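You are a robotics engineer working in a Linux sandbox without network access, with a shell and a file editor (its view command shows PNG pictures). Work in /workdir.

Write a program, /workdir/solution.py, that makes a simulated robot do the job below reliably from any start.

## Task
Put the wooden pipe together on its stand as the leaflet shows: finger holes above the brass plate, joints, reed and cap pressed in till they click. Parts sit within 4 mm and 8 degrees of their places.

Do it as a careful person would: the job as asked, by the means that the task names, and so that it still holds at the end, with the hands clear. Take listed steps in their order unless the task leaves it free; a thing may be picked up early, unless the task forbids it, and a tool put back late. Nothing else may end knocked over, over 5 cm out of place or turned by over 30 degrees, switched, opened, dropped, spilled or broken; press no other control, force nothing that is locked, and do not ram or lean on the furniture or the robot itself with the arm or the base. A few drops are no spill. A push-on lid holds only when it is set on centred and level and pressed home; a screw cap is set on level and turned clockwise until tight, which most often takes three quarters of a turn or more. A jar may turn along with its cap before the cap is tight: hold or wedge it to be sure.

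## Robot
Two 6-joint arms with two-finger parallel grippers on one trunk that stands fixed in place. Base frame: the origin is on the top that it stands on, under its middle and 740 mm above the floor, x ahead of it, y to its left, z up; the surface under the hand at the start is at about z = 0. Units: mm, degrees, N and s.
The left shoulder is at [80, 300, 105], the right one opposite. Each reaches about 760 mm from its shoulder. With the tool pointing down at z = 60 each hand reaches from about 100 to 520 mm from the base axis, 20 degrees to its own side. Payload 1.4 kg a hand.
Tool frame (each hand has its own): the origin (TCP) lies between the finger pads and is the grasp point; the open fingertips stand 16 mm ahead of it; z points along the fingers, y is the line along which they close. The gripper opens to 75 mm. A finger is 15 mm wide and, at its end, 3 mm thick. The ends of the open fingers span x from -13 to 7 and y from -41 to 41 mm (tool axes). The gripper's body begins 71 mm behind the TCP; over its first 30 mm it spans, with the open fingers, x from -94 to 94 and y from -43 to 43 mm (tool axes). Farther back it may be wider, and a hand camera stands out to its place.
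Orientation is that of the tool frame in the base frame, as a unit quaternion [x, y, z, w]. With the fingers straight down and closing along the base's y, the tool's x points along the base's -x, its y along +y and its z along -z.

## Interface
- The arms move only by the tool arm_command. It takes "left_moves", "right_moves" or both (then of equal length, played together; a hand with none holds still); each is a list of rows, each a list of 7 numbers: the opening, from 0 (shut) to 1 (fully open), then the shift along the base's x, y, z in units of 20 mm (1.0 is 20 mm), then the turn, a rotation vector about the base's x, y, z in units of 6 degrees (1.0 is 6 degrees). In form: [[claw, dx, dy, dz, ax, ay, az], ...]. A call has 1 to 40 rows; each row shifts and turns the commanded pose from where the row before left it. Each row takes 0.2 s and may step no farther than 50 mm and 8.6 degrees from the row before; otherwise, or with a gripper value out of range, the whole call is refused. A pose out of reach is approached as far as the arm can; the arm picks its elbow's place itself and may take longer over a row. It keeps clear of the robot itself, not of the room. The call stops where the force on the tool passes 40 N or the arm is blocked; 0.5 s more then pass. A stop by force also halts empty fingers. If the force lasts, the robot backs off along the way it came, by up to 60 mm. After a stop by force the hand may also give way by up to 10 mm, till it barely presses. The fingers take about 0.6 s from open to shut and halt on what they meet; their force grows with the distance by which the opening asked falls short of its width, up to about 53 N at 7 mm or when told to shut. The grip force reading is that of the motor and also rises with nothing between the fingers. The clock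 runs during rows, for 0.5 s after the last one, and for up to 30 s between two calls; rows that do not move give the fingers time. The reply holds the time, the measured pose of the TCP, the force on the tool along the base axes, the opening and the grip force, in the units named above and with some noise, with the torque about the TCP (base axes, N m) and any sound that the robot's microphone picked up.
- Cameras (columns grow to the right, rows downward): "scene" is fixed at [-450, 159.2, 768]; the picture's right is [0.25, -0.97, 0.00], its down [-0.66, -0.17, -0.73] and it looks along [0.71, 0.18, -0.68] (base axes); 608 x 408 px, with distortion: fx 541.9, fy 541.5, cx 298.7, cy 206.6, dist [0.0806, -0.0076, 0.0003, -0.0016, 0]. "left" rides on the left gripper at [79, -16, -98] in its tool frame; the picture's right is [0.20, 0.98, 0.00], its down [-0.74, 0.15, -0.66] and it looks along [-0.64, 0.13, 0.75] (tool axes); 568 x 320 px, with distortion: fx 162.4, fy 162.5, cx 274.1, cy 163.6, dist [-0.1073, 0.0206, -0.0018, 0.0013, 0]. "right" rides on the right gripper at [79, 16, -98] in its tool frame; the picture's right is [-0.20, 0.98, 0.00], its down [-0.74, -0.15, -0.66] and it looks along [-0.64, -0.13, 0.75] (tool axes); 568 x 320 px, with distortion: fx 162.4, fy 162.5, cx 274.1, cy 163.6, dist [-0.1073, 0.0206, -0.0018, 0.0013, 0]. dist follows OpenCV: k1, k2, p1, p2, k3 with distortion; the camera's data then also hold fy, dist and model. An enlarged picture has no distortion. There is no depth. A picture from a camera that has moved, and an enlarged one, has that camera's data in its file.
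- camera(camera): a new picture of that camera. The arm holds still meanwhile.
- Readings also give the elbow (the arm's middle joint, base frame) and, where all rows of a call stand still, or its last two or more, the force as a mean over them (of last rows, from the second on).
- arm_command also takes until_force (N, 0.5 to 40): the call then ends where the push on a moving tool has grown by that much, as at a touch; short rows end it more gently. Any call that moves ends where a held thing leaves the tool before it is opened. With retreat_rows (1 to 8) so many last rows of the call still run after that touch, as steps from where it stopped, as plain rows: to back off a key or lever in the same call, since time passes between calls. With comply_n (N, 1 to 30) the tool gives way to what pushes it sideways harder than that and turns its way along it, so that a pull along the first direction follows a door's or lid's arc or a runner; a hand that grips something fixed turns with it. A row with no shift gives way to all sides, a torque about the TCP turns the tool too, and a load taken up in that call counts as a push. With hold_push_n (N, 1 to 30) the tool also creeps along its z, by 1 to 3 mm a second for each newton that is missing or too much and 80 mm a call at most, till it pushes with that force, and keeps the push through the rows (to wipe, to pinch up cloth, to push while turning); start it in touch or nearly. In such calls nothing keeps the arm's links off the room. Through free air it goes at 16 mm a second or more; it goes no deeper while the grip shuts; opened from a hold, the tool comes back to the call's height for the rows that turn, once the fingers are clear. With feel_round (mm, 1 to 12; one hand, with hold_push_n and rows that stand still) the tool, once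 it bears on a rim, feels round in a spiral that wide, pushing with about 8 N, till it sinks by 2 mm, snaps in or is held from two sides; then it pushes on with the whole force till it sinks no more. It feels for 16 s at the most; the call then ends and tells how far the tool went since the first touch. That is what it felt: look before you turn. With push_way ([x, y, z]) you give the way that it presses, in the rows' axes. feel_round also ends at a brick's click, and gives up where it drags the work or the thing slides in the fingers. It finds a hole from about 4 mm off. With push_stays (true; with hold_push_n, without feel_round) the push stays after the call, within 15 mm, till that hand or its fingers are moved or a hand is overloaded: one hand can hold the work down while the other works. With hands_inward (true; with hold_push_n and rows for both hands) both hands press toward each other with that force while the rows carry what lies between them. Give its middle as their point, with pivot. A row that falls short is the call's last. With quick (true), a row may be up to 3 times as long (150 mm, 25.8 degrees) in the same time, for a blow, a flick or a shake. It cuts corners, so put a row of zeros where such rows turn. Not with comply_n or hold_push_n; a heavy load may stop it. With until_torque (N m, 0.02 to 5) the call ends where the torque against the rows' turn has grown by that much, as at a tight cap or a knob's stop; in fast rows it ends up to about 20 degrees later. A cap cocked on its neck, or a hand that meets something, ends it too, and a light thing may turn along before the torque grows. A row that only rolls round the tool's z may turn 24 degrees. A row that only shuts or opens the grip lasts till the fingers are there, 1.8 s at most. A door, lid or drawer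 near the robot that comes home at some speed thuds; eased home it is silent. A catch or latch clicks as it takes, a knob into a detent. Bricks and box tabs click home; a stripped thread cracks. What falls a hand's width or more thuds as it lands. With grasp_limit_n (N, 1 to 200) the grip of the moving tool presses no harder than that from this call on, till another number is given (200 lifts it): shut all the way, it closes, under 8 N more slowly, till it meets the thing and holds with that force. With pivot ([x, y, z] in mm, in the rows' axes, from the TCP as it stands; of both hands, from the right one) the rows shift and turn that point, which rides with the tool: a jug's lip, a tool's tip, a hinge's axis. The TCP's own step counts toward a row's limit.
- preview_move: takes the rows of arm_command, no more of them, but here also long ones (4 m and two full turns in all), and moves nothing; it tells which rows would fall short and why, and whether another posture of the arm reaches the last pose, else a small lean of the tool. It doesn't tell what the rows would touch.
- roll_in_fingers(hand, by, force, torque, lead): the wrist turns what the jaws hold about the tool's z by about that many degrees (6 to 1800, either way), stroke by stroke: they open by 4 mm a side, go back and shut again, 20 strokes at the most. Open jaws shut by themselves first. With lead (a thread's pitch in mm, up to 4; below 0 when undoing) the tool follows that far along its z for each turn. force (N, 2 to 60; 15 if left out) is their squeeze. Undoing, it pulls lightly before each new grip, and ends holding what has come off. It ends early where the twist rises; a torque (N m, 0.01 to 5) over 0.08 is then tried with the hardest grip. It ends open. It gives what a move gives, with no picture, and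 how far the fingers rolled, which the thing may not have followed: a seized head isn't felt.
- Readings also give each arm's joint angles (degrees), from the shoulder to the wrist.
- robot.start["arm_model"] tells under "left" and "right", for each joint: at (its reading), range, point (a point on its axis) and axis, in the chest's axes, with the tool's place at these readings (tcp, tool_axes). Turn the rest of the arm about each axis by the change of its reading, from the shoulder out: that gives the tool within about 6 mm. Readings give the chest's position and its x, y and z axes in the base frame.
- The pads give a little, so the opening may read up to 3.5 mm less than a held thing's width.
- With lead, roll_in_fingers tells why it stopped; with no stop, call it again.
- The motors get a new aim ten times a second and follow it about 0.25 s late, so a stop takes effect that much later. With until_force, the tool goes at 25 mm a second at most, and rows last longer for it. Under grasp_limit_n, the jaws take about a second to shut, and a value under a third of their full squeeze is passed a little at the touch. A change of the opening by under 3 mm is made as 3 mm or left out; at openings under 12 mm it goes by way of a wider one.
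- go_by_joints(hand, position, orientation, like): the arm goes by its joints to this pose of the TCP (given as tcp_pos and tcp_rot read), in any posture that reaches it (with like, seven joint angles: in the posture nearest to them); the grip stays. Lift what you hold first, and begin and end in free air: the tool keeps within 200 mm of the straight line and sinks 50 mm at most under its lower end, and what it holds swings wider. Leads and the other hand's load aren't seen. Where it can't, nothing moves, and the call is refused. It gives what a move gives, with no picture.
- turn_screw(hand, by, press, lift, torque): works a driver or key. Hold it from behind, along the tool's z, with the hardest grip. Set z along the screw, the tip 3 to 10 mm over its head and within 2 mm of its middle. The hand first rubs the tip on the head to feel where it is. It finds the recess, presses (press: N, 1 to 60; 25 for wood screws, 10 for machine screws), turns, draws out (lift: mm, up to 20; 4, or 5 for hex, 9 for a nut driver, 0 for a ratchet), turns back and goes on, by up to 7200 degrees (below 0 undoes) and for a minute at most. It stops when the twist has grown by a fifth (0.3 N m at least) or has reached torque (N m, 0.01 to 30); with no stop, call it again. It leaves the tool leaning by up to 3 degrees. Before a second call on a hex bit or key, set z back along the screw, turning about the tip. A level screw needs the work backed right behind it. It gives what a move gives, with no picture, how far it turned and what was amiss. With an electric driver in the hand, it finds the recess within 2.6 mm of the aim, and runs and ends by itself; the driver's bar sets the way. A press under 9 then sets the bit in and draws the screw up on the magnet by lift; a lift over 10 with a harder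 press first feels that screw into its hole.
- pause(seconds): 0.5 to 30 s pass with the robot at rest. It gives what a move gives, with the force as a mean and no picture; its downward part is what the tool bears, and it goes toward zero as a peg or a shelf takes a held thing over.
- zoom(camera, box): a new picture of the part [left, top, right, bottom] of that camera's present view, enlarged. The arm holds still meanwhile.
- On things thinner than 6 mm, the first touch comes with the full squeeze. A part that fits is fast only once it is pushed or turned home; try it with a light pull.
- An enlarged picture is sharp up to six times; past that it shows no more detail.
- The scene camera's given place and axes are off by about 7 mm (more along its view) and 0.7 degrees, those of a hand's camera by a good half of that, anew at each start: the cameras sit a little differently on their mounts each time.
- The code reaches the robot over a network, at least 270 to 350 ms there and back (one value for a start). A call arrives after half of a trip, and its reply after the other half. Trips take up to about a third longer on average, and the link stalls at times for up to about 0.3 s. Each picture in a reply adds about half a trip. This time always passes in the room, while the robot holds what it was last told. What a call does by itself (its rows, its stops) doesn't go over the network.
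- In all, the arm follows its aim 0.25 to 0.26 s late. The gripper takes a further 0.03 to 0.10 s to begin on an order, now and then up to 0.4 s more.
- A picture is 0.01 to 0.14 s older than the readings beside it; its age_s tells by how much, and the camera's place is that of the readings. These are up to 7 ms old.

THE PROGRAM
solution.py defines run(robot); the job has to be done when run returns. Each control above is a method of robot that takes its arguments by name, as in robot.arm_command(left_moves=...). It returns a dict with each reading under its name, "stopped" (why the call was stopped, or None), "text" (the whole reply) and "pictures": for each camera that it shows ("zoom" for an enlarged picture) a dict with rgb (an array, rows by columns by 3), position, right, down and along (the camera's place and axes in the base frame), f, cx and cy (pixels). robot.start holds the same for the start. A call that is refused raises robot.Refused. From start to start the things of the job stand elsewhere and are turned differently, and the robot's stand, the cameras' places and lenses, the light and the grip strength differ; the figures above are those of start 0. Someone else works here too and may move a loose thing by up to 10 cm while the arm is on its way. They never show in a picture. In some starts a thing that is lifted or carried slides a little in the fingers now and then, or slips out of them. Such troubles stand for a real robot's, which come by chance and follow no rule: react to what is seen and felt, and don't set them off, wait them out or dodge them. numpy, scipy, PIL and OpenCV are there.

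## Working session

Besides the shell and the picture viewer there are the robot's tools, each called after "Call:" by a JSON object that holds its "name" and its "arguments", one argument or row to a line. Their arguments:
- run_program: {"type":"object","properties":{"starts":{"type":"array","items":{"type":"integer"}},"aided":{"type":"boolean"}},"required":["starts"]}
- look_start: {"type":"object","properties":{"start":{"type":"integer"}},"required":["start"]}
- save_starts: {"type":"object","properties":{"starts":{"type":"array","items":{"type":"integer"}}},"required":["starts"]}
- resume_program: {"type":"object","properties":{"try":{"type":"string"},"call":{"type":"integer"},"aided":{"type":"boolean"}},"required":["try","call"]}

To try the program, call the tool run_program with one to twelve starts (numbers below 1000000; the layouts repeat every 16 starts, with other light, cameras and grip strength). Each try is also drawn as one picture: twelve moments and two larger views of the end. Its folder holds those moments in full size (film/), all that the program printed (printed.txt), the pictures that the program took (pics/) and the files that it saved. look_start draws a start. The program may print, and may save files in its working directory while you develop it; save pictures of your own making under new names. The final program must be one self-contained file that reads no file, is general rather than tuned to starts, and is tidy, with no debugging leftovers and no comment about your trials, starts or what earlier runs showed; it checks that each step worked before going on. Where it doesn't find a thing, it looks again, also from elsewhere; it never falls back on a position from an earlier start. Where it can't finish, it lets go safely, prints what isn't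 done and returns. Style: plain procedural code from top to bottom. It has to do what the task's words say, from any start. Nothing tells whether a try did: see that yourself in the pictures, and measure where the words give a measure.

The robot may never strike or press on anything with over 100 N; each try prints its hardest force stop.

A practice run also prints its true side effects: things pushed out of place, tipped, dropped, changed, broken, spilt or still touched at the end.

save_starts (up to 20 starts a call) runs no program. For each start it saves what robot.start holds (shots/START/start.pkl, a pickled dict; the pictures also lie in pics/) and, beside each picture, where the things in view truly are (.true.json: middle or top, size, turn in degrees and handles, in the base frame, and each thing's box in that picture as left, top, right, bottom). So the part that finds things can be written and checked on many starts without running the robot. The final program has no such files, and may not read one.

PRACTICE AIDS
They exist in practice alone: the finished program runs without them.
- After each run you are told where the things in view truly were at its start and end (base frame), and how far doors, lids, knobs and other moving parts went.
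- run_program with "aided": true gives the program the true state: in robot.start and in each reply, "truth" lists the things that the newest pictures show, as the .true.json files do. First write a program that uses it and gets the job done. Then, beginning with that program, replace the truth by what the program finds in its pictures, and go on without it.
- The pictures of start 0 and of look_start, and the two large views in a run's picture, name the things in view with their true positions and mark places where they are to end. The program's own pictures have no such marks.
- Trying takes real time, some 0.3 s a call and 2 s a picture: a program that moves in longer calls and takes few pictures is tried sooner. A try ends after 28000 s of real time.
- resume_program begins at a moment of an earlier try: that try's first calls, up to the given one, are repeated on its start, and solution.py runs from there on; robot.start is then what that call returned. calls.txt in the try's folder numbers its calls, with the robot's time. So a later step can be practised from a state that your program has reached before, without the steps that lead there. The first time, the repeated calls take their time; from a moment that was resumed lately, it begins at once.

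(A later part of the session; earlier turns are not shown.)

```bash
cd /workdir && cat src/d_outline.py src/e_picture.py src/f_estimate.py src/g_find.py
```

```text
# ---------------------------------------------------------------- outlines

def behind_lathe(profile, points, eye):
    ray = eye - points
    length = np.linalg.norm(ray, axis=1, keepdims=True)
    ray = ray / length
    (r, h), (dr, dh) = profile.T, (np.roll(profile, -1, 0) - profile).T
    dh = np.where(np.abs(dh) < 1e-3, 1e-3, dh)
    start, rate = (points[:, 2:] - h) / dh, ray[:, 2:] / dh
    radius, growth = r + dr * start, dr * rate
    a = (ray[:, :2] ** 2).sum(1, keepdims=True) - growth ** 2
    b = (ray[:, :2] * points[:, :2]).sum(1, keepdims=True) - radius * growth
    square = b * b - a * ((points[:, :2] ** 2).sum(1, keepdims=True) - radius ** 2)
    t = (np.multiply.outer([1, -1], np.sqrt(np.abs(square))) - b) / np.where(np.abs(a) < 1e-12, 1e-12, a)
    return ((square > 0) & (t > 1.5) & (t < length) & (np.abs(start + rate * t - 0.5) <= 0.5)).any((0, 2))


def behind_block(planes, points, eye):
    rate = unit(eye - points) @ planes[:, :3].T
    t = -(points @ planes[:, :3].T + planes[:, 3]) / np.where(np.abs(rate) < 1e-9, 1e-9, rate)
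    enter, leave = np.where(rate < 0, t, -1e9).max(1), np.where(rate >= 0, t, 1e9).min(1)
    return (leave > np.maximum(enter, 0) + 0.7) & (enter < np.linalg.norm(eye - points, axis=1))


def behind_solids(solids, points, eye):
    hidden = np.zeros(len(points), bool)
    for solid in solids:
        if "profile" in solid:
            hidden |= behind_lathe(solid["profile"], points, eye)
        elif "planes" in solid:
            hidden |= behind_block(solid["planes"], points, eye)
    return hidden


def behind_balls(balls, points, eye):
    """For each point and ball, whether the ball hides the point."""
    offset, ray = balls[:, :3] - eye, points - eye
    along = np.clip(ray @ offset.T / (ray ** 2).sum(1, keepdims=True), 0, 1)
    return ((along[..., None] * ray[:, None] - offset) ** 2).sum(2) < balls[:, 3] ** 2


def dotted(starts, ends, step):
    """Points along straight lines, with their directions."""
    counts = np.maximum(1, (np.linalg.norm(ends - starts, axis=1) / step).astype(int))
    line = np.repeat(np.arange(len(counts)), counts)
    share = (np.arange(counts.sum()) - (np.cumsum(counts) - counts)[line] + 0.5) / counts[line]
    return starts[line] + (ends - starts)[line] * share[:, None], unit(ends - starts)[line]


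def lathe_edges(profile, eye, step):
    following = np.roll(profile, -1, 0)
    normals = unit(following - profile)[:, ::-1] * [1, -1]
    distance, facing = np.hypot(*eye[:2]) + 1e-6, np.arctan2(eye[1], eye[0])
    edges = []
    for (r, h), (r2, h2), normal, before in zip(profile, following, normals, np.roll(normals, 1, 0)):
        cosine = (r - normal[1] / normal[0] * (eye[2] - h)) / distance if normal[0] > 0.05 else 1
        if abs(cosine) < 1:
            angle = facing + np.arccos(cosine) * np.array([1, -1])
            out = np.c_[np.cos(angle), np.sin(angle), [0, 0]]
            edges.append(dotted(out * r + UP * h, out * r2 + UP * h2, step))
        if r > 0:
            rim = ring(r, h, max(8, int(2 * np.pi * r / step)))
            view = np.c_[rim[:, :2] @ eye[:2] / r - r, eye[2] - rim[:, 2]]
            first, second = view @ before > 0, view @ normal > 0
            convex = before[0] * normal[1] > before[1] * normal[0]
            keep = (first & second & (before @ normal < 0.75)) | ((first ^ second) & convex)
            edges.append((rim[keep], np.cross(UP, rim[keep]) / r))
    return edges


def outline(name, eye, step):
    """Points on the edges of a thing that show from eye (in its frame), and the edges' directions."""
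    edges = []
    for solid in SHAPES[name].solids:
        if "profile" in solid:
            edges += lathe_edges(solid["profile"], eye, step)
        elif "border" in solid:
            if unit(eye - solid["border"][0])[2] > 0.2:
                edges.append(dotted(solid["border"][:-1], solid["border"][1:], step))
        else:
            ridges = solid["ridges"]
            first, second = ridges[:, 6:10] @ [*eye, 1] > 0, ridges[:, 10:] @ [*eye, 1] > 0
            sharp = (ridges[:, 6:9] * ridges[:, 10:13]).sum(1) < 0.5
            ridges = ridges[(first ^ second) | (first & second & sharp)]
            edges.append(dotted(ridges[:, :3], ridges[:, 3:6], step))
    points, directions = (np.concatenate(part) for part in zip(*edges))
    shown = ~behind_solids(SHAPES[name].solids, points, eye)
    return points[shown], directions[shown]
# ---------------------------------------------------------------- pictures

TONES = np.array([[1 / 3, 1 / 3, 1 / 3], [1.2, -1.2, 0], [0.6, 0.6, -1.2]], np.float32)


def read_picture(w, raw, by_hand):
    """An undistorted picture with its edge maps and the posture it was taken in."""
    axes = np.array([raw["right"], raw["down"], raw["along"]]).T
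    given = pose(Rotation.from_matrix(axes).as_matrix(), raw["position"])
    joints = solve_joints(given @ inverse(w.mount), w.base) if by_hand else w.joints
    tones = cv2.GaussianBlur(raw["rgb"].astype(np.float32) @ TONES.T, (0, 0), 0.8)
    dx, dy = cv2.Sobel(tones, -1, 1, 0) / 8, cv2.Sobel(tones, -1, 0, 1) / 8
    grain = np.dstack([(dx * dx - dy * dy).sum(2), (2 * dx * dy).sum(2)])
    grain /= np.linalg.norm(grain, axis=2, keepdims=True) + 40
    return SimpleNamespace(rgb=raw["rgb"], tones=tones, grain=cv2.GaussianBlur(grain, (0, 0), 1.2), focal=raw["f"],
                           centre=np.array([raw["cx"], raw["cy"]]), by_hand=by_hand, joints=joints,
                           opening=w.opening, colours=None)


def camera_of(w, joints, by_hand=True):
    by_hand = np.asarray(by_hand)[..., None, None]
    return np.where(by_hand, true_tool(w, joints) @ moved(w.mount, w.errors[MOUNT]), moved(w.scene, w.errors[SCENE]))


def pixels(pic, points):
    """Where points of the camera's frame show."""
    return points[..., :2] / np.maximum(points[..., 2:], 1e-3) * pic.focal + pic.centre


def within(pic, uv, border=3):
    return ((uv > border) & (uv < np.array(pic.rgb.shape[1::-1]) - 1 - border)).all(-1)


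def sample(image, uv):
    flat = np.clip(uv, -1e4, 1e4).reshape(-1, 2).astype(np.float32)
    rows = np.resize(flat, (len(flat) // 1024 + 1, 1024, 2))
    values = cv2.remap(image, rows, None, cv2.INTER_LINEAR).reshape(rows.shape[0] * 1024, -1)
    return values[:len(flat)].reshape(uv.shape[:-1] + image.shape[2:])


def in_sight(w, name, points, eye, balls):
    """Which points of a thing are hidden neither by the robot nor by other things."""
    hidden = behind_balls(balls, points, eye).any(1)
    for other in w.things:
        T, form = place_of(w, other), SHAPES[other]
        if other != name and behind_balls(np.c_[carry(T, [form.middle]), form.size], points, eye).any():
            hidden |= behind_solids(form.solids, carry(inverse(T), points), carry(inverse(T), [eye])[0])
    return ~hidden


def robot_balls(w, joints, opening):
    chain = true_frames(w, joints)
    return np.r_[placed(chain[-1], finger_balls(opening)), body_balls(w, chain), w.idle] + [0, 0, 0, 1.5]


def shown_edges(w, pic, name, seen):
    """The outline of a thing whose pose in the camera's frame is seen, and the share of it that shows."""
    camera = camera_of(w, pic.joints, pic.by_hand)
    step = max(3 * np.linalg.norm(seen[:3, 3]) / pic.focal, SHAPES[name].size / 30)
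    points, directions = outline(name, inverse(seen)[:3, 3], step)
    balls = robot_balls(w, pic.joints, pic.opening)
    balls = balls[np.linalg.norm(balls[:, :3] - camera[:3, 3], axis=1) > balls[:, 3] + 15]
    keep = within(pic, pixels(pic, carry(seen, points)))
    keep[keep] = in_sight(w, name, carry(camera @ seen, points[keep]), camera[:3, 3], balls)
    return points[keep], directions[keep], keep.sum() / max(len(keep), 1)


def edges_in_picture(pic, seen, points, directions):
    """Pixels and normals of edge points."""
    uv = pixels(pic, carry(seen, points))
    return uv, unit(pixels(pic, carry(seen, points + 0.05 * directions)) - uv)[..., ::-1] * [1, -1]


def grain_match(pic, uv, normals):
    """How well the picture's edges run along an outline."""
    doubled = np.stack([normals[..., 0] ** 2 - normals[..., 1] ** 2, 2 * normals.prod(-1)], -1)
    return (sample(pic.grain, uv) * doubled).sum(-1).mean(-1)


def nearest_edges(pic, uv, normals, reach):
    """The offset along each normal to the likeliest edge, and a weight for it."""
    steps = np.arange(-reach - 2, reach + 3)
    line = uv[:, None] + normals[:, None] * steps[:, None]
    aside = normals[:, None, ::-1] * [1.5, -1.5]
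    tones = sample(pic.tones, np.array([line - aside, line, line + aside])).mean(0)
    slope = np.linalg.norm(tones[:, 2:] - tones[:, :-2], axis=2) / 2
    here, steps = slope[:, 1:-1], steps[2:-2]
    merit = (here >= slope[:, :-2]) * (here >= slope[:, 2:]) * here / (here + 12) * np.exp(-(steps / reach) ** 2)
    best, row = merit.argmax(1), np.arange(len(uv))
    a, b, c = (slope[row, best + k] for k in range(3))
    offsets = steps[best] + np.clip(0.5 * (a - c) / np.minimum(a - 2 * b + c, -1e-6), -0.5, 0.5)
    return offsets, (merit[row, best] > 0) * within(pic, uv) * b * b / (b * b + 16)


def slide(pic, seen, uv, normals, reach):
    """Swings a pose about the camera to where its outline matches best."""
    steps = np.arange(-(reach // 2), reach // 2 + 1) * 2.0
    shifts = np.column_stack(grid(steps, steps))
    every = len(uv) // 120 + 1
    merit = grain_match(pic, uv[::every] + shifts[:, None], normals[::every])
    best = shifts[np.argmax(merit * (1 - 0.15 * (shifts ** 2).sum(1) / reach ** 2))]
    rays = unit(np.c_[(uv.mean(0) + [[0, 0], best] - pic.centre) / pic.focal, [1, 1]])
    return pose(Rotation.from_rotvec(np.cross(*rays)).as_matrix(), [0, 0, 0]) @ seen


def fit_outline(w, pic, name, expected, spread, farthest=60):
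    """Fits a thing's outline, from its expected pose in the camera's frame and that pose's covariance."""
    seen, form = expected, SHAPES[name]
    points, directions, share = shown_edges(w, pic, name, seen)
    if len(points) < 14:
        return None
    middle = carry(seen, points).mean(0)
    about_middle = lever(middle - seen[:3, 3])
    swim = np.r_[np.eye(2), [-middle[:2] / middle[2]]].T @ about_middle[:3] * pic.focal / middle[2]
    reach = int(min(3 * np.sqrt(np.linalg.eigvalsh(swim @ spread @ swim.T)[-1]), farthest))
    if reach > 5:
        seen = slide(pic, seen, *edges_in_picture(pic, seen, points, directions), reach)
    prior = np.linalg.inv(spread)
    for k, reach in enumerate([8, 8, 6] * (reach > 10) + [5, 4, 3, 3, 2, 2, 2]):
        if k % 3 == 1:
            points, directions, share = shown_edges(w, pic, name, seen)
            if len(points) < 14:
                return None
        uv, normals = edges_in_picture(pic, seen, points, directions)
        offsets, weights = nearest_edges(pic, uv, normals, reach)
        at = carry(seen, points)
        slopes = np.c_[normals, -(normals * at[:, :2]).sum(1) / at[:, 2]] * pic.focal / at[:, 2:]
        slopes = np.c_[slopes, np.radians(np.cross(at - seen[:3, 3], slopes))]
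        step, pull = np.zeros(6), prior @ gap(expected, seen)
        for _ in range(3):
            trust = weights / (1 + ((offsets - slopes @ step) / (0.35 * reach)) ** 2) / reach
            information = slopes.T @ (slopes * trust[:, None])
            step = np.linalg.solve(information + prior, slopes.T @ (trust * offsets) + pull)
        before, seen = seen, moved(seen, step)
    middle, distance = at.mean(0), np.linalg.norm(at.mean(0))
    depth = unit(middle) * distance * (0.004 + 0.3 / np.linalg.norm(uv.std(0)))
    floor = np.diag([(0.1 + 0.001 * distance) ** 2] * 3 + [0.4 ** 2] * 3) * (50 if form.size > 200 else 1)
    floor[:3, :3] += np.outer(depth, depth)
    back = lever(before[:3, 3] - middle)
    information += 1e-4 * np.eye(6)
    return SimpleNamespace(
        seen=seen, about=before, offset=np.linalg.solve(information, slopes.T @ (trust * offsets)),
        information=np.linalg.inv(np.linalg.inv(information) + back @ floor @ back.T), share=share, count=len(uv),
        score=np.mean(weights * (np.abs(offsets - slopes @ step) < 1)), grain=grain_match(pic, uv, normals),
        joints=pic.joints, by_hand=pic.by_hand)
# ---------------------------------------------------------------- where everything is

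def spread_about(T, point, sigmas):
    """The covariance of a pose that is unsure by sigmas about one of its points."""
    arm = lever(T[:3, 3] - carry(T, [point])[0])
    return arm @ np.diag(np.square(sigmas)) @ arm.T


def new_spot(T, spread, held=False):
    return SimpleNamespace(pose=T, guess=T, spread=spread, prior=np.linalg.inv(spread), held=held,
                           coupling=np.zeros((6, len(ERRORS))))


def note(w, name, T, sigmas, held=False, point=(0, 0, 0)):
    """Starts a fresh estimate of a thing's pose; a held thing's pose is in the tool's frame."""
    w.spots.append(new_spot(T, spread_about(T, point, sigmas), held))
    w.things[name] = len(w.spots) - 1


def spot_of(w, name):
    return w.spots[w.things[name]]


def place_of(w, name):
    spot = spot_of(w, name)
    return true_tool(w, w.joints) @ spot.pose if spot.held else spot.pose


def predict(w, joints, by_hand, poses, held):
    """Poses in the camera's frame, with their slopes by the calibration and by the poses themselves."""
    chain, camera = true_frames(w, joints), camera_of(w, joints, by_hand)
    by_hand, held = (np.asarray(flag, float)[..., None, None] for flag in (by_hand, held))
    tool = chain[..., -1, :, :]
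    thing = np.where(held, tool @ poses, poses)
    at = thing[..., :3, 3]
    by_arm = np.concatenate([joint_twists(chain, at) @ bend_terms(joints), lever(at - w.base[:3, 3])], -1)
    by_camera = lever(at - camera[..., :3, 3])
    slopes = [by_arm * (held - by_hand), -by_hand * by_camera @ axes_of(tool), (by_hand - 1) * by_camera]
    to_camera = flip(axes_of(camera))
    return (inverse(camera) @ thing, to_camera @ np.concatenate(slopes, -1),
            to_camera @ np.where(held, axes_of(tool), np.eye(6)))


def expect(w, pic, spot):
    """A thing's pose in the camera's frame, and its covariance."""
    seen, by_errors, by_pose = predict(w, pic.joints, pic.by_hand, spot.pose, spot.held)
    by_errors = by_errors - by_pose @ spot.coupling
    spread = by_errors @ w.spread @ by_errors.T + by_pose @ spot.spread @ by_pose.T
    return seen, spread + np.diag([0.5] * 3 + [0.4] * 3) ** 2


def adjust(w):
    """Robust least squares over all sightings, for the calibration and all poses."""
    if not w.sightings:
        return
    index, joints, by_hand, about, offset, information = (
        np.array([getattr(s, key) for s in w.sightings])
        for key in ("spot", "joints", "by_hand", "about", "offset", "information"))
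    poses, guesses, priors, held = (
        np.array([getattr(s, key) for s in w.spots]) for key in ("pose", "guess", "prior", "held"))
    count = len(ERRORS)
    for tolerance in (1000, 60, 15, 15):
        seen, by_errors, by_pose = predict(w, joints, by_hand, poses[index], held[index])
        miss = (offset - gap(seen, about))[..., None]
        slopes = np.concatenate([by_errors, by_pose, miss], -1)
        sums = np.zeros((len(poses), count + 7, count + 7))
        np.add.at(sums, index, flip(slopes) @ (information / (1 + flip(miss) @ information @ miss / tolerance)) @ slopes)
        own = np.linalg.inv(sums[:, count:-1, count:-1] + priors)
        coupling = own @ sums[:, count:-1, :count]
        pull = sums[:, count:-1, -1:] + priors @ gap(guesses, poses)[..., None]
        shared = (sums[:, :count, :count] - sums[:, :count, count:-1] @ coupling).sum(0)
        w.spread = np.linalg.inv(shared + np.diag(ERROR_SPREAD ** -2.0))
        step = w.spread @ ((sums[:, :count, -1:] - flip(coupling) @ pull).sum(0)[:, 0]
                           + (ERRORS - w.errors) / ERROR_SPREAD ** 2)
        w.errors = w.errors + step
        poses = moved(poses, (own @ pull)[..., 0] - coupling @ step)
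    for spot, *values in zip(w.spots, poses, own, coupling):
        spot.pose, spot.spread, spot.coupling = values
# ---------------------------------------------------------------- finding things

def shades(pic):
    """Brightness, redness and yellowness of each pixel, as logarithms and against the table's."""
    logs = np.log(cv2.GaussianBlur(pic.rgb.astype(np.float32), (0, 0), 1.0) + 12)
    values = logs @ np.array([[1 / 3, 1 / 3, 1 / 3], [1, -1, 0], [0, 1, -1]], np.float32).T
    few = values[::4, ::4].reshape(-1, 3)
    wood = few[(np.abs(few[:, 1] - 0.2) < 0.12) & (np.abs(few[:, 2] - 0.24) < 0.16)]
    return values - (np.median(wood, 0) if len(wood) > 200 else [np.median(few[:, 0]), 0.2, 0.24])


def colour_maps(pic):
    """For each colour, the chance that a pixel has it rather than the table's or another."""
    if pic.colours is None:
        values = shades(pic)
        odds = {name: (1 + np.square((values - np.float32(mean)) / np.float32(spread)).sum(2) / 10) ** -6.5
                / np.float32(np.prod(spread)) for name, (mean, spread) in COLOURS.items()}
        pic.colours = {name: odds[name] / (odds[name] + odds["table"] * (name != "table") + 4) for name in odds}
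    return pic.colours


def free_pixels(w, pic, name):
    """A mask without the robot and without the other things that are known."""
    to_camera = inverse(camera_of(w, pic.joints, pic.by_hand))
    mask = np.ones(pic.rgb.shape[:2], np.float32)
    for ball in placed(to_camera, robot_balls(w, pic.joints, pic.opening)):
        if ball[2] > ball[3] + 15:
            cv2.circle(mask, pixels(pic, ball[:3]).astype(int).tolist(), int(ball[3] * pic.focal / ball[2]), 0, -1)
    for other in w.things:
        corners = carry(to_camera @ place_of(w, other), SHAPES[other].corners)
        corners = corners[corners[:, 2] > 10]
        if other != name and not (other == "rack" and name in RACKED) and len(corners):
            cv2.fillConvexPoly(mask, cv2.convexHull(pixels(pic, corners).astype(np.int32)), 0)
    return mask


def colour_match(pic, name, seen, mask):
    """How well a pose has the thing's colours inside and the table's around it."""
    form, maps = SHAPES[name], colour_maps(pic)

    def mean(image, points):
        return sample(image * mask, pixels(pic, carry(seen, points))).mean(-1)

    colour, points = form.paint[0]
    match = mean(maps[colour], points) * (0.4 + 0.6 * mean(maps["table"] * (1 - maps[colour]), form.halo)
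                                          - 0.4 * mean(maps[colour], form.halo))
    for colour, points in form.paint[1:]:
        match = match * (0.6 + 0.4 * mean(maps[colour], points))
    return match


def proposals(w, pic, name, rest, centre, radius, mask):
    """The few poses within radius of centre at which the colours fit best."""
    form, to_camera = SHAPES[name], inverse(camera_of(w, pic.joints, pic.by_hand))
    colour, points = form.paint[0]
    anchor = carry(rest, points[len(points) // 2:])[0]
    step, far = max(2.5, form.size / 12), radius + form.size
    places = patch(*(np.arange(c - far, c + far, step) for c in centre[:2]), anchor[2])
    places = places[sample(colour_maps(pic)[colour] * mask, pixels(pic, carry(to_camera, places))) > 0.5]
    round_about = rest[2, 2] > 0.9 and len(form.solids) == 1 and "profile" in form.solids[0]
    yaws = np.arange(0, 360, 60 if round_about else 6 if form.size > 200 else 15)
    poses = pose(np.eye(3), places)[:, None] @ turn(Z, yaws) @ shift(*-anchor) @ rest
    poses = poses.reshape(-1, 4, 4)
    middles = carry(poses, [form.middle])[:, 0]
    keep = np.linalg.norm(middles[:, :2] - centre[:2], axis=1) < radius
    keep &= within(pic, pixels(pic, carry(to_camera, middles)), 8)
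    poses, middles = poses[keep], middles[keep]
    match = np.concatenate([colour_match(pic, name, to_camera @ part, mask)
                            for part in np.array_split(poses, len(poses) // 20000 + 1)])
    best = []
    while len(match) and match.max() > 0.15 and len(best) < 4:
        k = match.argmax()
        best.append(poses[k])
        alike = round_about | ((poses[:, :3, :3] * poses[k, :3, :3]).sum((1, 2)) > 2.7)
        match[alike & (np.linalg.norm(middles - middles[k], axis=1) < form.size / 2)] = 0
    return best


def seek(w, pic, name, centre, radius, rests):
    """The best fit of a thing that rests within radius of centre, with its merit; or None."""
    mask, camera, form = free_pixels(w, pic, name), camera_of(w, pic.joints, pic.by_hand), SHAPES[name]
    sigmas = [3 + form.size / 20] * 2 + [0.5, 0.5, 0.5, 10]
    fits = []
    for rest in rests:
        for T in proposals(w, pic, name, rest, centre, radius, mask):
            spot = new_spot(T, spread_about(T, form.middle, sigmas))
            fit = fit_outline(w, pic, name, *expect(w, pic, spot), farthest=12)
            if fit and fit.share > 0.6:
                fit.colour = colour_match(pic, name, fit.seen, mask)
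                fit.merit = fit.score + fit.grain + 0.7 * fit.colour
                middle = carry(camera @ fit.seen, [form.middle])[0]
                yaw = gap(camera @ fit.seen, T)[5]
                fit.pose = shift(*middle[:2], 0) @ turn(Z, yaw) @ shift(*-carry(T, [form.middle])[0, :2], 0) @ T
                fits.append(fit)
    return max(fits, key=lambda fit: fit.merit, default=None)
```

```bash
cd /workdir && cat src/h_paths.py src/i_moves.py src/j_look.py src/z_run.py; cat solution.py t_cal.py t_sc.py
```

```text
# ---------------------------------------------------------------- keeping clear

MAST = [lathe((0, 0), (50, 0), (50, 110), (0, 110)),
        block(np.r_[ring(28, 100), ring(150, 700) - [105, 0, 0]])]
PEDESTAL = [lathe((0, -105), (50, -105), (50, 40), (0, 40)), block(mirrored((40, 104, -105), (40, 104, -90)))]
EASEL = [block(np.r_[on_board([-212, 212], [0, 300], 2), patch([-212, 212], [100], 0), patch([-212, 212], [100], 262)]),
         block(np.r_[patch([-2000, 2000], [130, 900], -50), patch([-2000, 2000], [130, 900], 1500)])]
TIPS = np.tile(FINGER[:, 2] > -12, 2)


def room(solids, T, balls):
    """The gap between each ball and the nearest of these solids."""
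    at = (balls[..., :3] - T[:3, 3]) @ T[:3, :3]
    gaps = [np.full(at.shape[:-1], np.inf)]
    for solid in solids:
        if "walls" in solid:
            side = np.stack([np.hypot(at[..., 0], at[..., 1]), at[..., 2]], -1)
            gaps.append((side @ solid["walls"][:, :2].T + solid["walls"][:, 2]).max(-1))
        elif "planes" in solid:
            gaps.append((at @ solid["planes"][:, :3].T + solid["planes"][:, 3]).max(-1))
    return np.min(gaps, 0) - balls[..., 3]


def room_about(w, balls, but=()):
    """The gap between each ball and the things on the table, the mast and the other arm."""
    gaps = np.minimum(room(MAST, np.eye(4), balls), room([w.idle_box], np.eye(4), balls))
    for name in w.things:
        spot, form = spot_of(w, name), SHAPES[name]
        if name == "leaflet":
            gaps = np.minimum(gaps, room(EASEL, spot.pose, balls))
        elif name not in but and not spot.held:
            apart = np.linalg.norm(balls[..., :3] - carry(spot.pose, [form.middle])[0], axis=-1)
            near = apart < form.size + balls[..., 3] + 40
            gaps[near] = np.minimum(gaps[near], room(form.solids, spot.pose, balls[near]))
    return gaps


def clearance(w, joints, opening, loaded=True):
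    """For a row of postures, the room of the fingertips and of all the rest."""
    chain = true_frames(w, joints)
    parts = [finger_balls(opening)]
    for name in w.things:
        if spot_of(w, name).held and loaded:
            corners = carry(spot_of(w, name).pose, SHAPES[name].corners)
            parts.append(np.c_[corners, np.ones(len(corners))])
    balls = np.concatenate([placed(chain[:, -1], np.concatenate(parts)), body_balls(w, chain)], 1)
    gaps = room_about(w, balls)
    upper, hand = len(UPPER_ARM), len(UPPER_ARM) + len(FOREARM)
    gaps[:, :-upper] = np.minimum(gaps[:, :-upper], balls[:, :-upper, 2] - balls[:, :-upper, 3] - w.floor)
    own = balls[:, :-hand]
    shoulder = (own[..., :3] - chain[:, 1, None, :3, 3]) @ chain[:, 1, :3, :3]
    shoulder[..., 2] -= np.clip(shoulder[..., 2], 0, 240)
    gaps[:, :-hand] = np.min([gaps[:, :-hand], room(PEDESTAL, w.base, own),
                              np.linalg.norm(shoulder, axis=-1) - 38 - own[..., 3]], 0)
    tips = np.r_[TIPS, np.zeros(gaps.shape[1] - len(TIPS), bool)]
    return gaps[:, tips].min(1), gaps[:, ~tips].min(1)


def route(w, goal, opening):
    """Postures from the present one to goal that keep clear, by a lazily checked road map; or None."""
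    ends = np.array([w.joints, goal])
    weights = np.array([1, 1, 0.8, 0.5, 0.4, 0.25])
    tight = np.minimum(*clearance(w, ends, opening)) - 1

    def free(joints):
        away = np.linalg.norm((joints[:, None] - ends) * weights, axis=2)
        return np.minimum(*clearance(w, joints, opening)) > np.minimum(w.margin, (tight + 1.5 * away).min(1))

    def free_line(a, b):
        return free(np.linspace(a, b, int(np.linalg.norm((b - a) * weights) / 1.5) + 3)[1:-1]).all()

    if free_line(*ends):
        return list(ends)
    share = np.clip(w.random.uniform(-0.4, 1.4, (400, 1)), 0, 1)
    tools = true_tool(w, ends[0] + share * (ends[1] - ends[0]))
    lifted = joints_for(w, moved(tools, w.random.normal([0, 0, 70, 0, 0, 0], [40, 40, 50, 8, 8, 8], (400, 6))))
    tucked = (ends[0] + share * (ends[1] - ends[0])) * [1, 0.3, 0.3, 0.3, 0.5, 1] + [0, -20, 55, 30, 0, 0]
    nodes = np.r_[lifted, tucked + w.random.normal(0, 15, (400, 6))]
    nodes = w.random.permutation(nodes[leeway(nodes) > 2])
    nodes = np.r_[ends, nodes[free(nodes)][:150]]
    costs = np.linalg.norm((nodes[:, None] - nodes) * weights, axis=2) ** 1.5 + 25
    checked = set()
    for _ in range(400):
        came_from = dijkstra(costs, indices=0, return_predecessors=True)[1]
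        if came_from[1] < 0:
            break
        path = [1]
        while path[0]:
            path.insert(0, came_from[path[0]])
        for a, b in zip(path, path[1:]):
            if (a, b) not in checked and not free_line(nodes[a], nodes[b]):
                costs[a, b] = costs[b, a] = 0
                break
            checked.add((a, b))
        else:
            kept = [0]
            while kept[-1] < len(path) - 1:
                i = kept[-1]
                kept.append(next(j for j in range(len(path) - 1, i, -1)
                                 if j == i + 1 or free_line(nodes[path[i]], nodes[path[j]])))
            return [nodes[path[i]] for i in kept]
    return None
# ---------------------------------------------------------------- moving

def tool_read(reply, hand):
    return pose(Rotation.from_quat(reply[hand + "_tcp_rot"]).as_matrix(), reply[hand + "_tcp_pos"])


def take_reading(w, reply):
    w.joints = solve_joints(tool_read(reply, w.hand), w.base)
    w.opening, w.force = reply[w.hand + "_width"], np.array(reply[w.hand + "_ft_force"])
    w.clicks += "click" in reply["text"]


def rows_for(w, postures, stride):
    """Rows that lead the commanded pose through these postures, and the pose that they end in."""
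    rows, aimed = [], w.aimed
    for target in frames(np.array(postures), w.base)[:, -1]:
        step = gap(target, aimed)
        count = int(max(np.linalg.norm(step[:3]) / stride, np.linalg.norm(step[3:]) / 8)) + 1
        rows += [[w.claw, *(step[:3] / 20 / count).tolist(), *(step[3:] / 6 / count).tolist()]] * count
        aimed = target
    return rows, aimed


def command(w, postures, stride=45, **options):
    """Moves through joint postures; false if the arm was stopped or fell short."""
    rows, w.aimed = rows_for(w, postures, stride)
    for first in range(0, len(rows), 40):
        reply = w.robot.arm_command(**{w.hand + "_moves": rows[first:first + 40]}, **options)
        take_reading(w, reply)
        if reply["stopped"] or "out of reach" in reply["text"]:
            w.aimed = tool_read(reply, w.hand)
            return False
    return True


def aimed_joints(w):
    return solve_joints(w.aimed, w.base)


def set_fingers(w, opening, **options):
    w.claw = float(np.clip(opening / 75, 0, 1))
    command(w, [aimed_joints(w)] * 2, **options)


def travel(w, goal):
    """Goes to a posture by a clear way; false if there is none or the arm does not get there."""
    for _ in range(2):
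        path = route(w, goal, w.opening)
        if path is None:
            return False
        postures = []
        for a, b in zip(path, path[1:]):
            tools = frames(np.linspace(a, b, 9), w.base)[:, -1]
            steps = gap(tools[1:], tools[:-1]).reshape(8, 2, 3)
            count = int(np.linalg.norm(steps, axis=2).max(0) @ [8 / 40, 8 / 14]) + 2
            share = np.linspace(0, 1, count + 1)[1:, None]
            postures += list(a + (b - a) * (share + share * share * (3 - 2 * share)) / 2)
        rows = rows_for(w, postures, 45)[0]
        if "fall short" not in w.robot.preview_move(**{w.hand + "_moves": rows[:40]})["text"]:
            return command(w, postures)
    return False


def straight(w, tool, stride=8, **options):
    """Moves the tool straight to a true pose."""
    start = true_tool(w, w.joints)
    step = gap(tool, start)
    count = int(max(np.linalg.norm(step[:3]) / stride, np.linalg.norm(step[3:]) / 4)) + 1
    postures = joints_for(w, moved(start, np.linspace(0, 1, count + 1)[1:, None] * step))
    return leeway(postures).min() > -4 and command(w, postures, **options)


def home_in(w, tool, tolerance=0.7, tries=3):
    """Takes out what friction leaves between the tool and its goal."""
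    goal = joints_for(w, tool)
    for _ in range(tries):
        if np.linalg.norm(gap(tool, true_tool(w, w.joints))[:3]) < tolerance:
            break
        command(w, [goal + np.clip(aimed_joints(w) - goal + 0.7 * (goal - w.joints), -1, 1)])


def deflection(w, joints, force):
    """How far each joint's aim has to lie off for the tool to push with this force."""
    chain = frames(joints, w.base)
    torques = np.degrees(force @ joint_twists(chain, chain[..., -1, :3, 3])[..., :3, :]) / 1000
    return np.degrees(torques / STIFFNESS)
# ---------------------------------------------------------------- looking

ON_TABLE = (60, 60, 0.3, 0.4, 0.4, 30)
WIDE_VIEW = np.array([[-1.1, -1.05, 1], [1.1, -1.05, 1], [-1.1, 0.1, 1], [1.1, 0.1, 1]])


def picture(w, points=None, camera=None):
    """An enlarged picture round some points, by default from the hand and of the table before it."""
    camera = camera or w.hand
    lens = w.robot.start["pictures"][camera]
    size = np.array(lens["rgb"].shape[1::-1], float)
    if points is None and camera == "scene":
        box = [0, 0, *size]
    else:
        rays = WIDE_VIEW if points is None else carry(inverse(camera_of(w, w.joints, camera != "scene")), points)
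        rays = np.clip(rays[:, :2] / np.maximum(rays[:, 2:], 1), -1.5, 1.5)
        square = (rays ** 2).sum(1, keepdims=True)
        uv = rays * (1 + square * (lens["dist"][0] + square * lens["dist"][1])) * lens["f"] + [lens["cx"], lens["cy"]]
        half = size / 2 * np.clip(((np.ptp(uv, axis=0) + 12 * (points is not None)) / size).max(), 1 / 6, 0.75)
        centre = np.clip((uv.min(0) + uv.max(0)) / 2, half, size - half)
        box = [*(centre - half), *(centre + half)]
    reply = w.robot.zoom(camera=camera, box=[round(float(v), 1) for v in box])
    return read_picture(w, reply["pictures"]["zoom"], camera != "scene")


def corners_of(w, *names):
    return np.concatenate([carry(place_of(w, name), SHAPES[name].corners) for name in names])


def keep(w, name, fit):
    fit.spot = w.things[name]
    w.sightings.append(fit)


def observe(w, pic, names=None):
    """Refines the estimate with the known things that show, and gives their names."""
    seen = []
    for name in sorted(names or w.things, key=lambda name: -SHAPES[name].size):
        expected, spread = expect(w, pic, spot_of(w, name))
        if SHAPES[name].size * pic.focal < 12 * np.linalg.norm(expected[:3, 3]):
            continue
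        fit = fit_outline(w, pic, name, expected, spread)
        if fit and fit.share > 0.25 and fit.score > 0.42 and fit.score + fit.grain > 0.72:
            keep(w, name, fit)
            seen.append(name)
            if np.trace(spread[:3, :3]) > 25:
                adjust(w)
    adjust(w)
    return seen


def discover(w, pic, names, centre, radius, dropped=False):
    """Notes those of the named things that are found in a picture."""
    for name in sorted(names, key=lambda name: -SHAPES[name].size):
        rests = SHAPES[name].rests
        if name in RACKED and not dropped:
            if "rack" not in w.things:
                continue
            fit = seek(w, pic, name, place_of(w, "rack")[:3, 3], 70, rests[:1])
        else:
            fit = seek(w, pic, name, centre, radius, rests if dropped else rests[:1])
        if fit and fit.merit > (1.1 if name in (*RACKED, "leaflet") else 1.3) and fit.colour > 0.15:
            note(w, name, fit.pose, ON_TABLE, point=SHAPES[name].middle)
            keep(w, name, fit)
            adjust(w)


def go_look(w, target, distance, merit):
    """Brings the hand's camera about that far from a point, to the best place by merit(joints, camera)."""
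    count, draw = 4000, w.random.uniform
    azimuth = bearing(target - w.base[:3, 3]) + draw(-110, 110, count)
    tools = aim(azimuth, draw(0, 80, count)) @ turn(Z, draw(-70, 70, count))
    rays = unit(np.c_[draw(-0.7, 0.7, count), draw(-0.65, -0.3, count), np.ones(count)])
    tools[:, :3, 3] = target - carry(tools @ w.mount, (rays * distance * draw(0.9, 1.3, (count, 1)))[:, None])[:, 0]
    joints = joints_for(w, tools)
    joints = joints[leeway(joints) > 5]
    cameras = camera_of(w, joints)
    score = merit(joints, cameras[:, :3, 3]) - 0.002 * np.abs(joints - w.joints).sum(1)
    order, tries = np.argsort(-score), 0
    for part in np.array_split(order, len(order) // 100 + 1):
        for k in part[np.minimum(*clearance(w, joints[part], w.opening)) > w.margin + 3]:
            line = np.linspace(cameras[k, :3, 3], target, 12)[:-1]
            apart = np.linalg.norm(line - target, axis=1) > 70
            if (room_about(w, np.c_[line, np.full(11, 12)][apart]) > 0).all():
                if travel(w, joints[k]):
                    return True
                tries += 1
                if tries > 4:
                    return False
    return False


def news(w, name):
    """Merit of a view: how unsure the thing's pose in it is."""
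    spot = spot_of(w, name)

    def merit(joints, _):
        by_errors, by_pose = predict(w, joints, True, spot.pose, False)[1:]
        by_errors = by_errors - by_pose @ spot.coupling
        weight = np.diag([3, 3, 1, 2, 2, 2])
        return np.linalg.slogdet(np.eye(6) + weight @ by_errors @ w.spread @ flip(by_errors) @ weight)[1] / 2

    return merit


def from_side(target, azimuth, elevation):
    """Merit of a view: how near it is to a direction."""
    wish = (turn(Z, azimuth) @ turn(Y, -elevation))[:3, 0]
    return lambda _, eyes: 4 * unit(eyes - target) @ wish


def search(w, names, centre, width, views, dropped=False):
    """Looks over the table, most of all within width of centre, till the named things are found."""
    cells = patch(*(np.arange(c - 620, c + 621, 40) for c in w.base[:2, 3]), 0)
    reach = np.linalg.norm(cells[:, :2] - w.base[:2, 3], axis=1)
    cells = cells[(reach < 620) & (reach > 70) & (room_about(w, np.c_[cells, np.zeros(len(cells))], w.things) > 0)]
    need = 1 / (1 + (np.linalg.norm(cells[:, :2] - centre[:2], axis=1) / width) ** 4)
    nearby = np.linalg.norm(cells[:, None] - cells, axis=2) < 110
    for _ in range(views):
        missing = [name for name in names if name not in w.things]
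        if not missing:
            break
        k = np.argmax(nearby @ need)
        target = place_of(w, "rack")[:3, 3] if set(missing) <= set(RACKED) and not dropped else cells[k]
        need[nearby[k]] *= 0.7
        if go_look(w, target, 280, from_side(target, w.random.uniform(0, 360), 75)):
            pic = picture(w)
            observe(w, pic)
            discover(w, pic, missing, w.base[:3, 3], 640, dropped)
            at = carry(inverse(camera_of(w, pic.joints)), cells)
            shown = within(pic, pixels(pic, at), 15) * sample(free_pixels(w, pic, None), pixels(pic, at))
            need *= 1 - 0.85 * shown * (np.linalg.norm(at, axis=1) < 430)
    return all(name in w.things for name in names)


def calibrate(w, views):
    """Looks at the stand from postures that tell most about the arm."""
    for _ in range(views):
        if go_look(w, carry(place_of(w, "stand"), [UP * 25])[0], 260, news(w, "stand")):
            pic = picture(w)
            observe(w, pic)
            discover(w, pic, [name for name in SHAPES if name not in w.things], w.base[:3, 3], 640)
# ---------------------------------------------------------------- the job

def begin(robot, hand):
    """All that is known at the start, for working with one hand."""
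    start, other = robot.start, {"left": "right", "right": "left"}[hand]
    bases = {"left": shift(60, 300, 105), "right": shift(60, -300, 105)}
    cameras = {name: pose(Rotation.from_matrix(np.array([p["right"], p["down"], p["along"]]).T).as_matrix(),
                          p["position"]) for name, p in start["pictures"].items()}
    w = SimpleNamespace(
        robot=robot, hand=hand, base=bases[hand], aimed=tool_read(start, hand), claw=1.0, clicks=0,
        mount=inverse(tool_read(start, hand)) @ cameras[hand], scene=cameras["scene"], errors=ERRORS,
        spread=np.diag(ERROR_SPREAD ** 2), spots=[], things={}, sightings=[], floor=120, margin=20,
        random=np.random.default_rng(0))
    take_reading(w, start)
    chain = frames(solve_joints(tool_read(start, other), bases[other]), bases[other])
    w.idle = np.r_[placed(chain[-1], finger_balls(75)), body_balls(w, chain)]
    ends = (w.idle[:, :3] - w.idle[:, 3:]).min(0) * [1, 1, 0], (w.idle[:, :3] + w.idle[:, 3:]).max(0)
    w.idle_box = block(np.column_stack(grid(*np.transpose(ends))))
    return w


def survey(robot):
    """Chooses the hand that the things lie before, calibrates it and finds them all."""
    for hand in ("left", "right"):
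        w = begin(robot, hand)
        pic = picture(w, camera="scene")
        discover(w, pic, ["leaflet", "stand", "rack", "bell"], np.array([300, 0, 0]), 750)
        centre = np.mean([carry(place_of(w, name), [[0, -300 * (name == "leaflet"), 0]])[0] for name in w.things]
                         or [w.base[:3, 3] + [250, 0, 0]], axis=0)
        if centre[1] * w.base[1, 3] > 0:
            break
    straight(w, shift(0, 0, 150 - true_tool(w, w.joints)[2, 3]) @ true_tool(w, w.joints), 15)
    if search(w, ["leaflet", "stand"], centre, 250, 20):
        calibrate(w, 7)
        search(w, SHAPES, centre, 300, 25)
    return w
import sys; sys.path.insert(0,'/workdir')
import numpy as np, time
from dev import *
np.set_printoptions(suppress=True,linewidth=220,precision=1,sign=' ',floatmode='fixed')
def run(robot):
    R=Log(robot); tr={t['name']:t for t in robot.start['truth']}
    h='left' if tr['pipe stand']['centre'][1]>0 else 'right'
    A=Arm(R,h); s=A.side; rng=np.random.default_rng(1)
    A.rows([pose(A.cmd[:3,:3],np.r_[A.cmd[:2,3],145])])
    base=np.array([330,420*s,220.])
    A.joints(pose(aim(25*s,45),base))
    def E(G): T=rd(A.last,h); return G[:3,3]-T[:3,3], Rot.from_matrix(G[:3,:3]@T[:3,:3].T).as_rotvec(degrees=True)
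    def sh(G,d): return pose(G[:3,:3],G[:3,3]+d)
    for mode in ('plain','still','dither','gbj','above'):
        out=[]
        for k in range(4):
            G=pose(aim(25*s+rng.uniform(-20,20),45),base+rng.uniform(-25,25,3)); A.rows([sh(G,[0,0,20]),G]); e=[np.linalg.norm(E(G)[0][:2])]
            for j in range(3):
                d=E(G)[0]
                if mode=='plain': A.rows([sh(A.cmd,d)])
                if mode=='still': A.rows([A.cmd]*5)
                if mode=='dither':
                    C=A.cmd; q=ik(C,s); A.rows([fk(q+a*np.array([1,1,-1,1,1,1]),s) for a in (.6,-.45,.3,-.2,.1,0)])
                if mode=='gbj': A.last=R.go_by_joints(hand=h,position=G[:3,3].tolist(),orientation=Rot.from_matrix(G[:3,:3]).as_quat().tolist()); A.cmd=G
                if mode=='above': C=sh(A.cmd,d); A.rows([sh(C,[0,0,4]),sh(C,[0,0,2]),C])
                e.append(np.linalg.norm(E(G)[0][:2]))
            out.append(np.array(e))
        print(mode,*out,'last',*E(G),'cmd-goal',A.cmd[:3,3]-G[:3,3])
    # slow descent
    G=pose(aim(25*s,45),base); A.rows([G])
    for k in range(6):
        A.rows([sh(A.cmd,[0,0,-4])],step=1); print('down',*A.err(),A.last[h+'_ft_force'])
    # press the stand's peg-free top
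    st=np.array(tr['pipe stand']['centre'])+rz(tr['pipe stand']['yaw'])@[0,0,0]; az=np.degrees(np.arctan2(st[1]-300*s,st[0]-60))
    P=st-rz(az)@[50,0,0]; A.claw=0
    A.joints(pose(aim(az,45),[P[0],P[1],130])); A.rows([pose(aim(az,45),[P[0],P[1],65])])
    def show(tag):
        r=A.last; print(tag,r['t'],r[h+'_tcp_pos'],*A.err(),'F',r[h+'_ft_force'],r['stopped'],[l for l in r['text'].split('\n') if not l.startswith(('left_','right_','chest','t:'))])
    show('free')
    A.rows([sh(A.cmd,[0,0,-45])],step=3,until_force=6); show('touch'); A.cmd=rd(A.last,h)
    for f in (5,15,30):
        A.rows([A.cmd]*10,hold_push_n=f,push_way=[0,0,-1]); show('push %d'%f)
    A.rows([A.cmd]*3); show('still')
    for k in range(5):
        A.rows([sh(A.cmd,[0,0,-4])],step=1); show('plain')
    A.rows([sh(A.cmd,[0,0,50])]); show('up')
    R.save()
"calibrate on the 005 runs from true places, store everything for later tests"
from t_util import *
from multiprocessing import Pool
import time
def work(s):
    it=load(f'runs/005_start{s}'); tr={**truth(s),**{NAMES[t['name']]:tpose(t) for t in it[0][2]['truth']}}; h='left' if tr['stand'][1,3]>0 else 'right'; w=world(it[0][2],h)
    old=pickle.load(open('tmp/poses2.pkl','rb'))[s]
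    for n,T in tr.items():
        if n=='thick joint': continue
        note(w,n,T,(.5,.5,.3,.4,.4,1))
    log=[]; t0=time.time(); k=0
    for n,a,r,t in it:
        if n=='zoom' and t=='pose':
            pic=read_picture(w,r['pictures']['zoom'],True); G=cpose(r['pictures']['zoom']); o=min(old,key=lambda o:np.abs(o['C']-G).sum())
            before=camera_of(w,pic.joints); k+=1
            for name in sorted(w.things,key=lambda n:-SHAPES[n].size):
                if name in('leaflet','reed'): continue
                S,C=expect(w,pic,spot_of(w,name))
                if len(w.sightings)<6:
                    if o['sc']<.55: continue
                    S=inverse(o['W'])@place_of(w,name); C=np.eye(6)
                f=fit_outline(w,pic,name,S,C)
                if f: log.append((name,f.score,f.grain,f.share))
                if f and f.score>.5 and f.share>.4: f.spot=w.things[name]; w.sightings.append(f)
            adjust(w)
    return s,w,log,time.time()-t0
if __name__=='__main__':
    with Pool(2) as pool: R=pool.map(work,[8,4,3,0,6,1,7,10,14,2,9,13])
    pickle.dump({s:w for s,w,l,t in R},open('tmp/W.pkl','wb'))
    np.set_printoptions(precision=2)
    for s,w,l,t in R: print(s,w.hand[0],len(w.sightings),'%.0fs'%t,w.errors[:22])
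    E=np.array([w.errors for s,w,l,t in R]); print(E.mean(0)[:22]); print(E.std(0)[:22])
    L=sum([l for s,w,l,t in R],[])
    for n in SHAPES:
        v=np.array([a[1:] for a in L if a[0]==n and a[3]>.5])
        if len(v): print(n,len(v),np.percentile(v[:,0],[2,10,50,90]),np.percentile(v[:,1],[2,10,50,90]))
from t_util import *
from multiprocessing import Pool
import time
def undist(p):
    K=np.array([[p['f'],0,p['cx']],[0,p['fy'],p['cy']],[0,0,1]]); N=np.array([[p['f'],0,p['cx']],[0,p['f'],p['cy']],[0,0,1]])
    return {**p,'rgb':cv2.undistort(p['rgb'],K,p['dist'],None,N)}
def work(s):
    st=pickle.load(open(f'shots/{s}/start.pkl','rb')); st.setdefault('text',''); w=begin(SimpleNamespace(start=st),'left'); pic=read_picture(w,undist(st['pictures']['scene']),False); tr=truth(s); o=f'{s}'
    for n in ("leaflet", "stand", "rack", "bell"):
        t=time.time(); f=seek(w,pic,n,np.array([300,0,0]),750,SHAPES[n].rests[:1]); t=time.time()-t
        if f: o+=' | %s %.2f %.2f %.2f e=%s %.1fs'%(n[:4],f.score,f.grain,f.colour,gap(f.pose,tr[n])[[0,1,5]].round().astype(int) if n in tr else '?',t)
        discover(w,pic,[n],np.array([300,0,0]),750)
    return o,draw(w,pic,c=(0,255,0))
if __name__=='__main__':
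    with Pool(2) as pool: R=pool.map(work,range(16))
    for o,im in R: print(o)
    mont([im for o,im in R],'tmp/m.png',4,.7)
```

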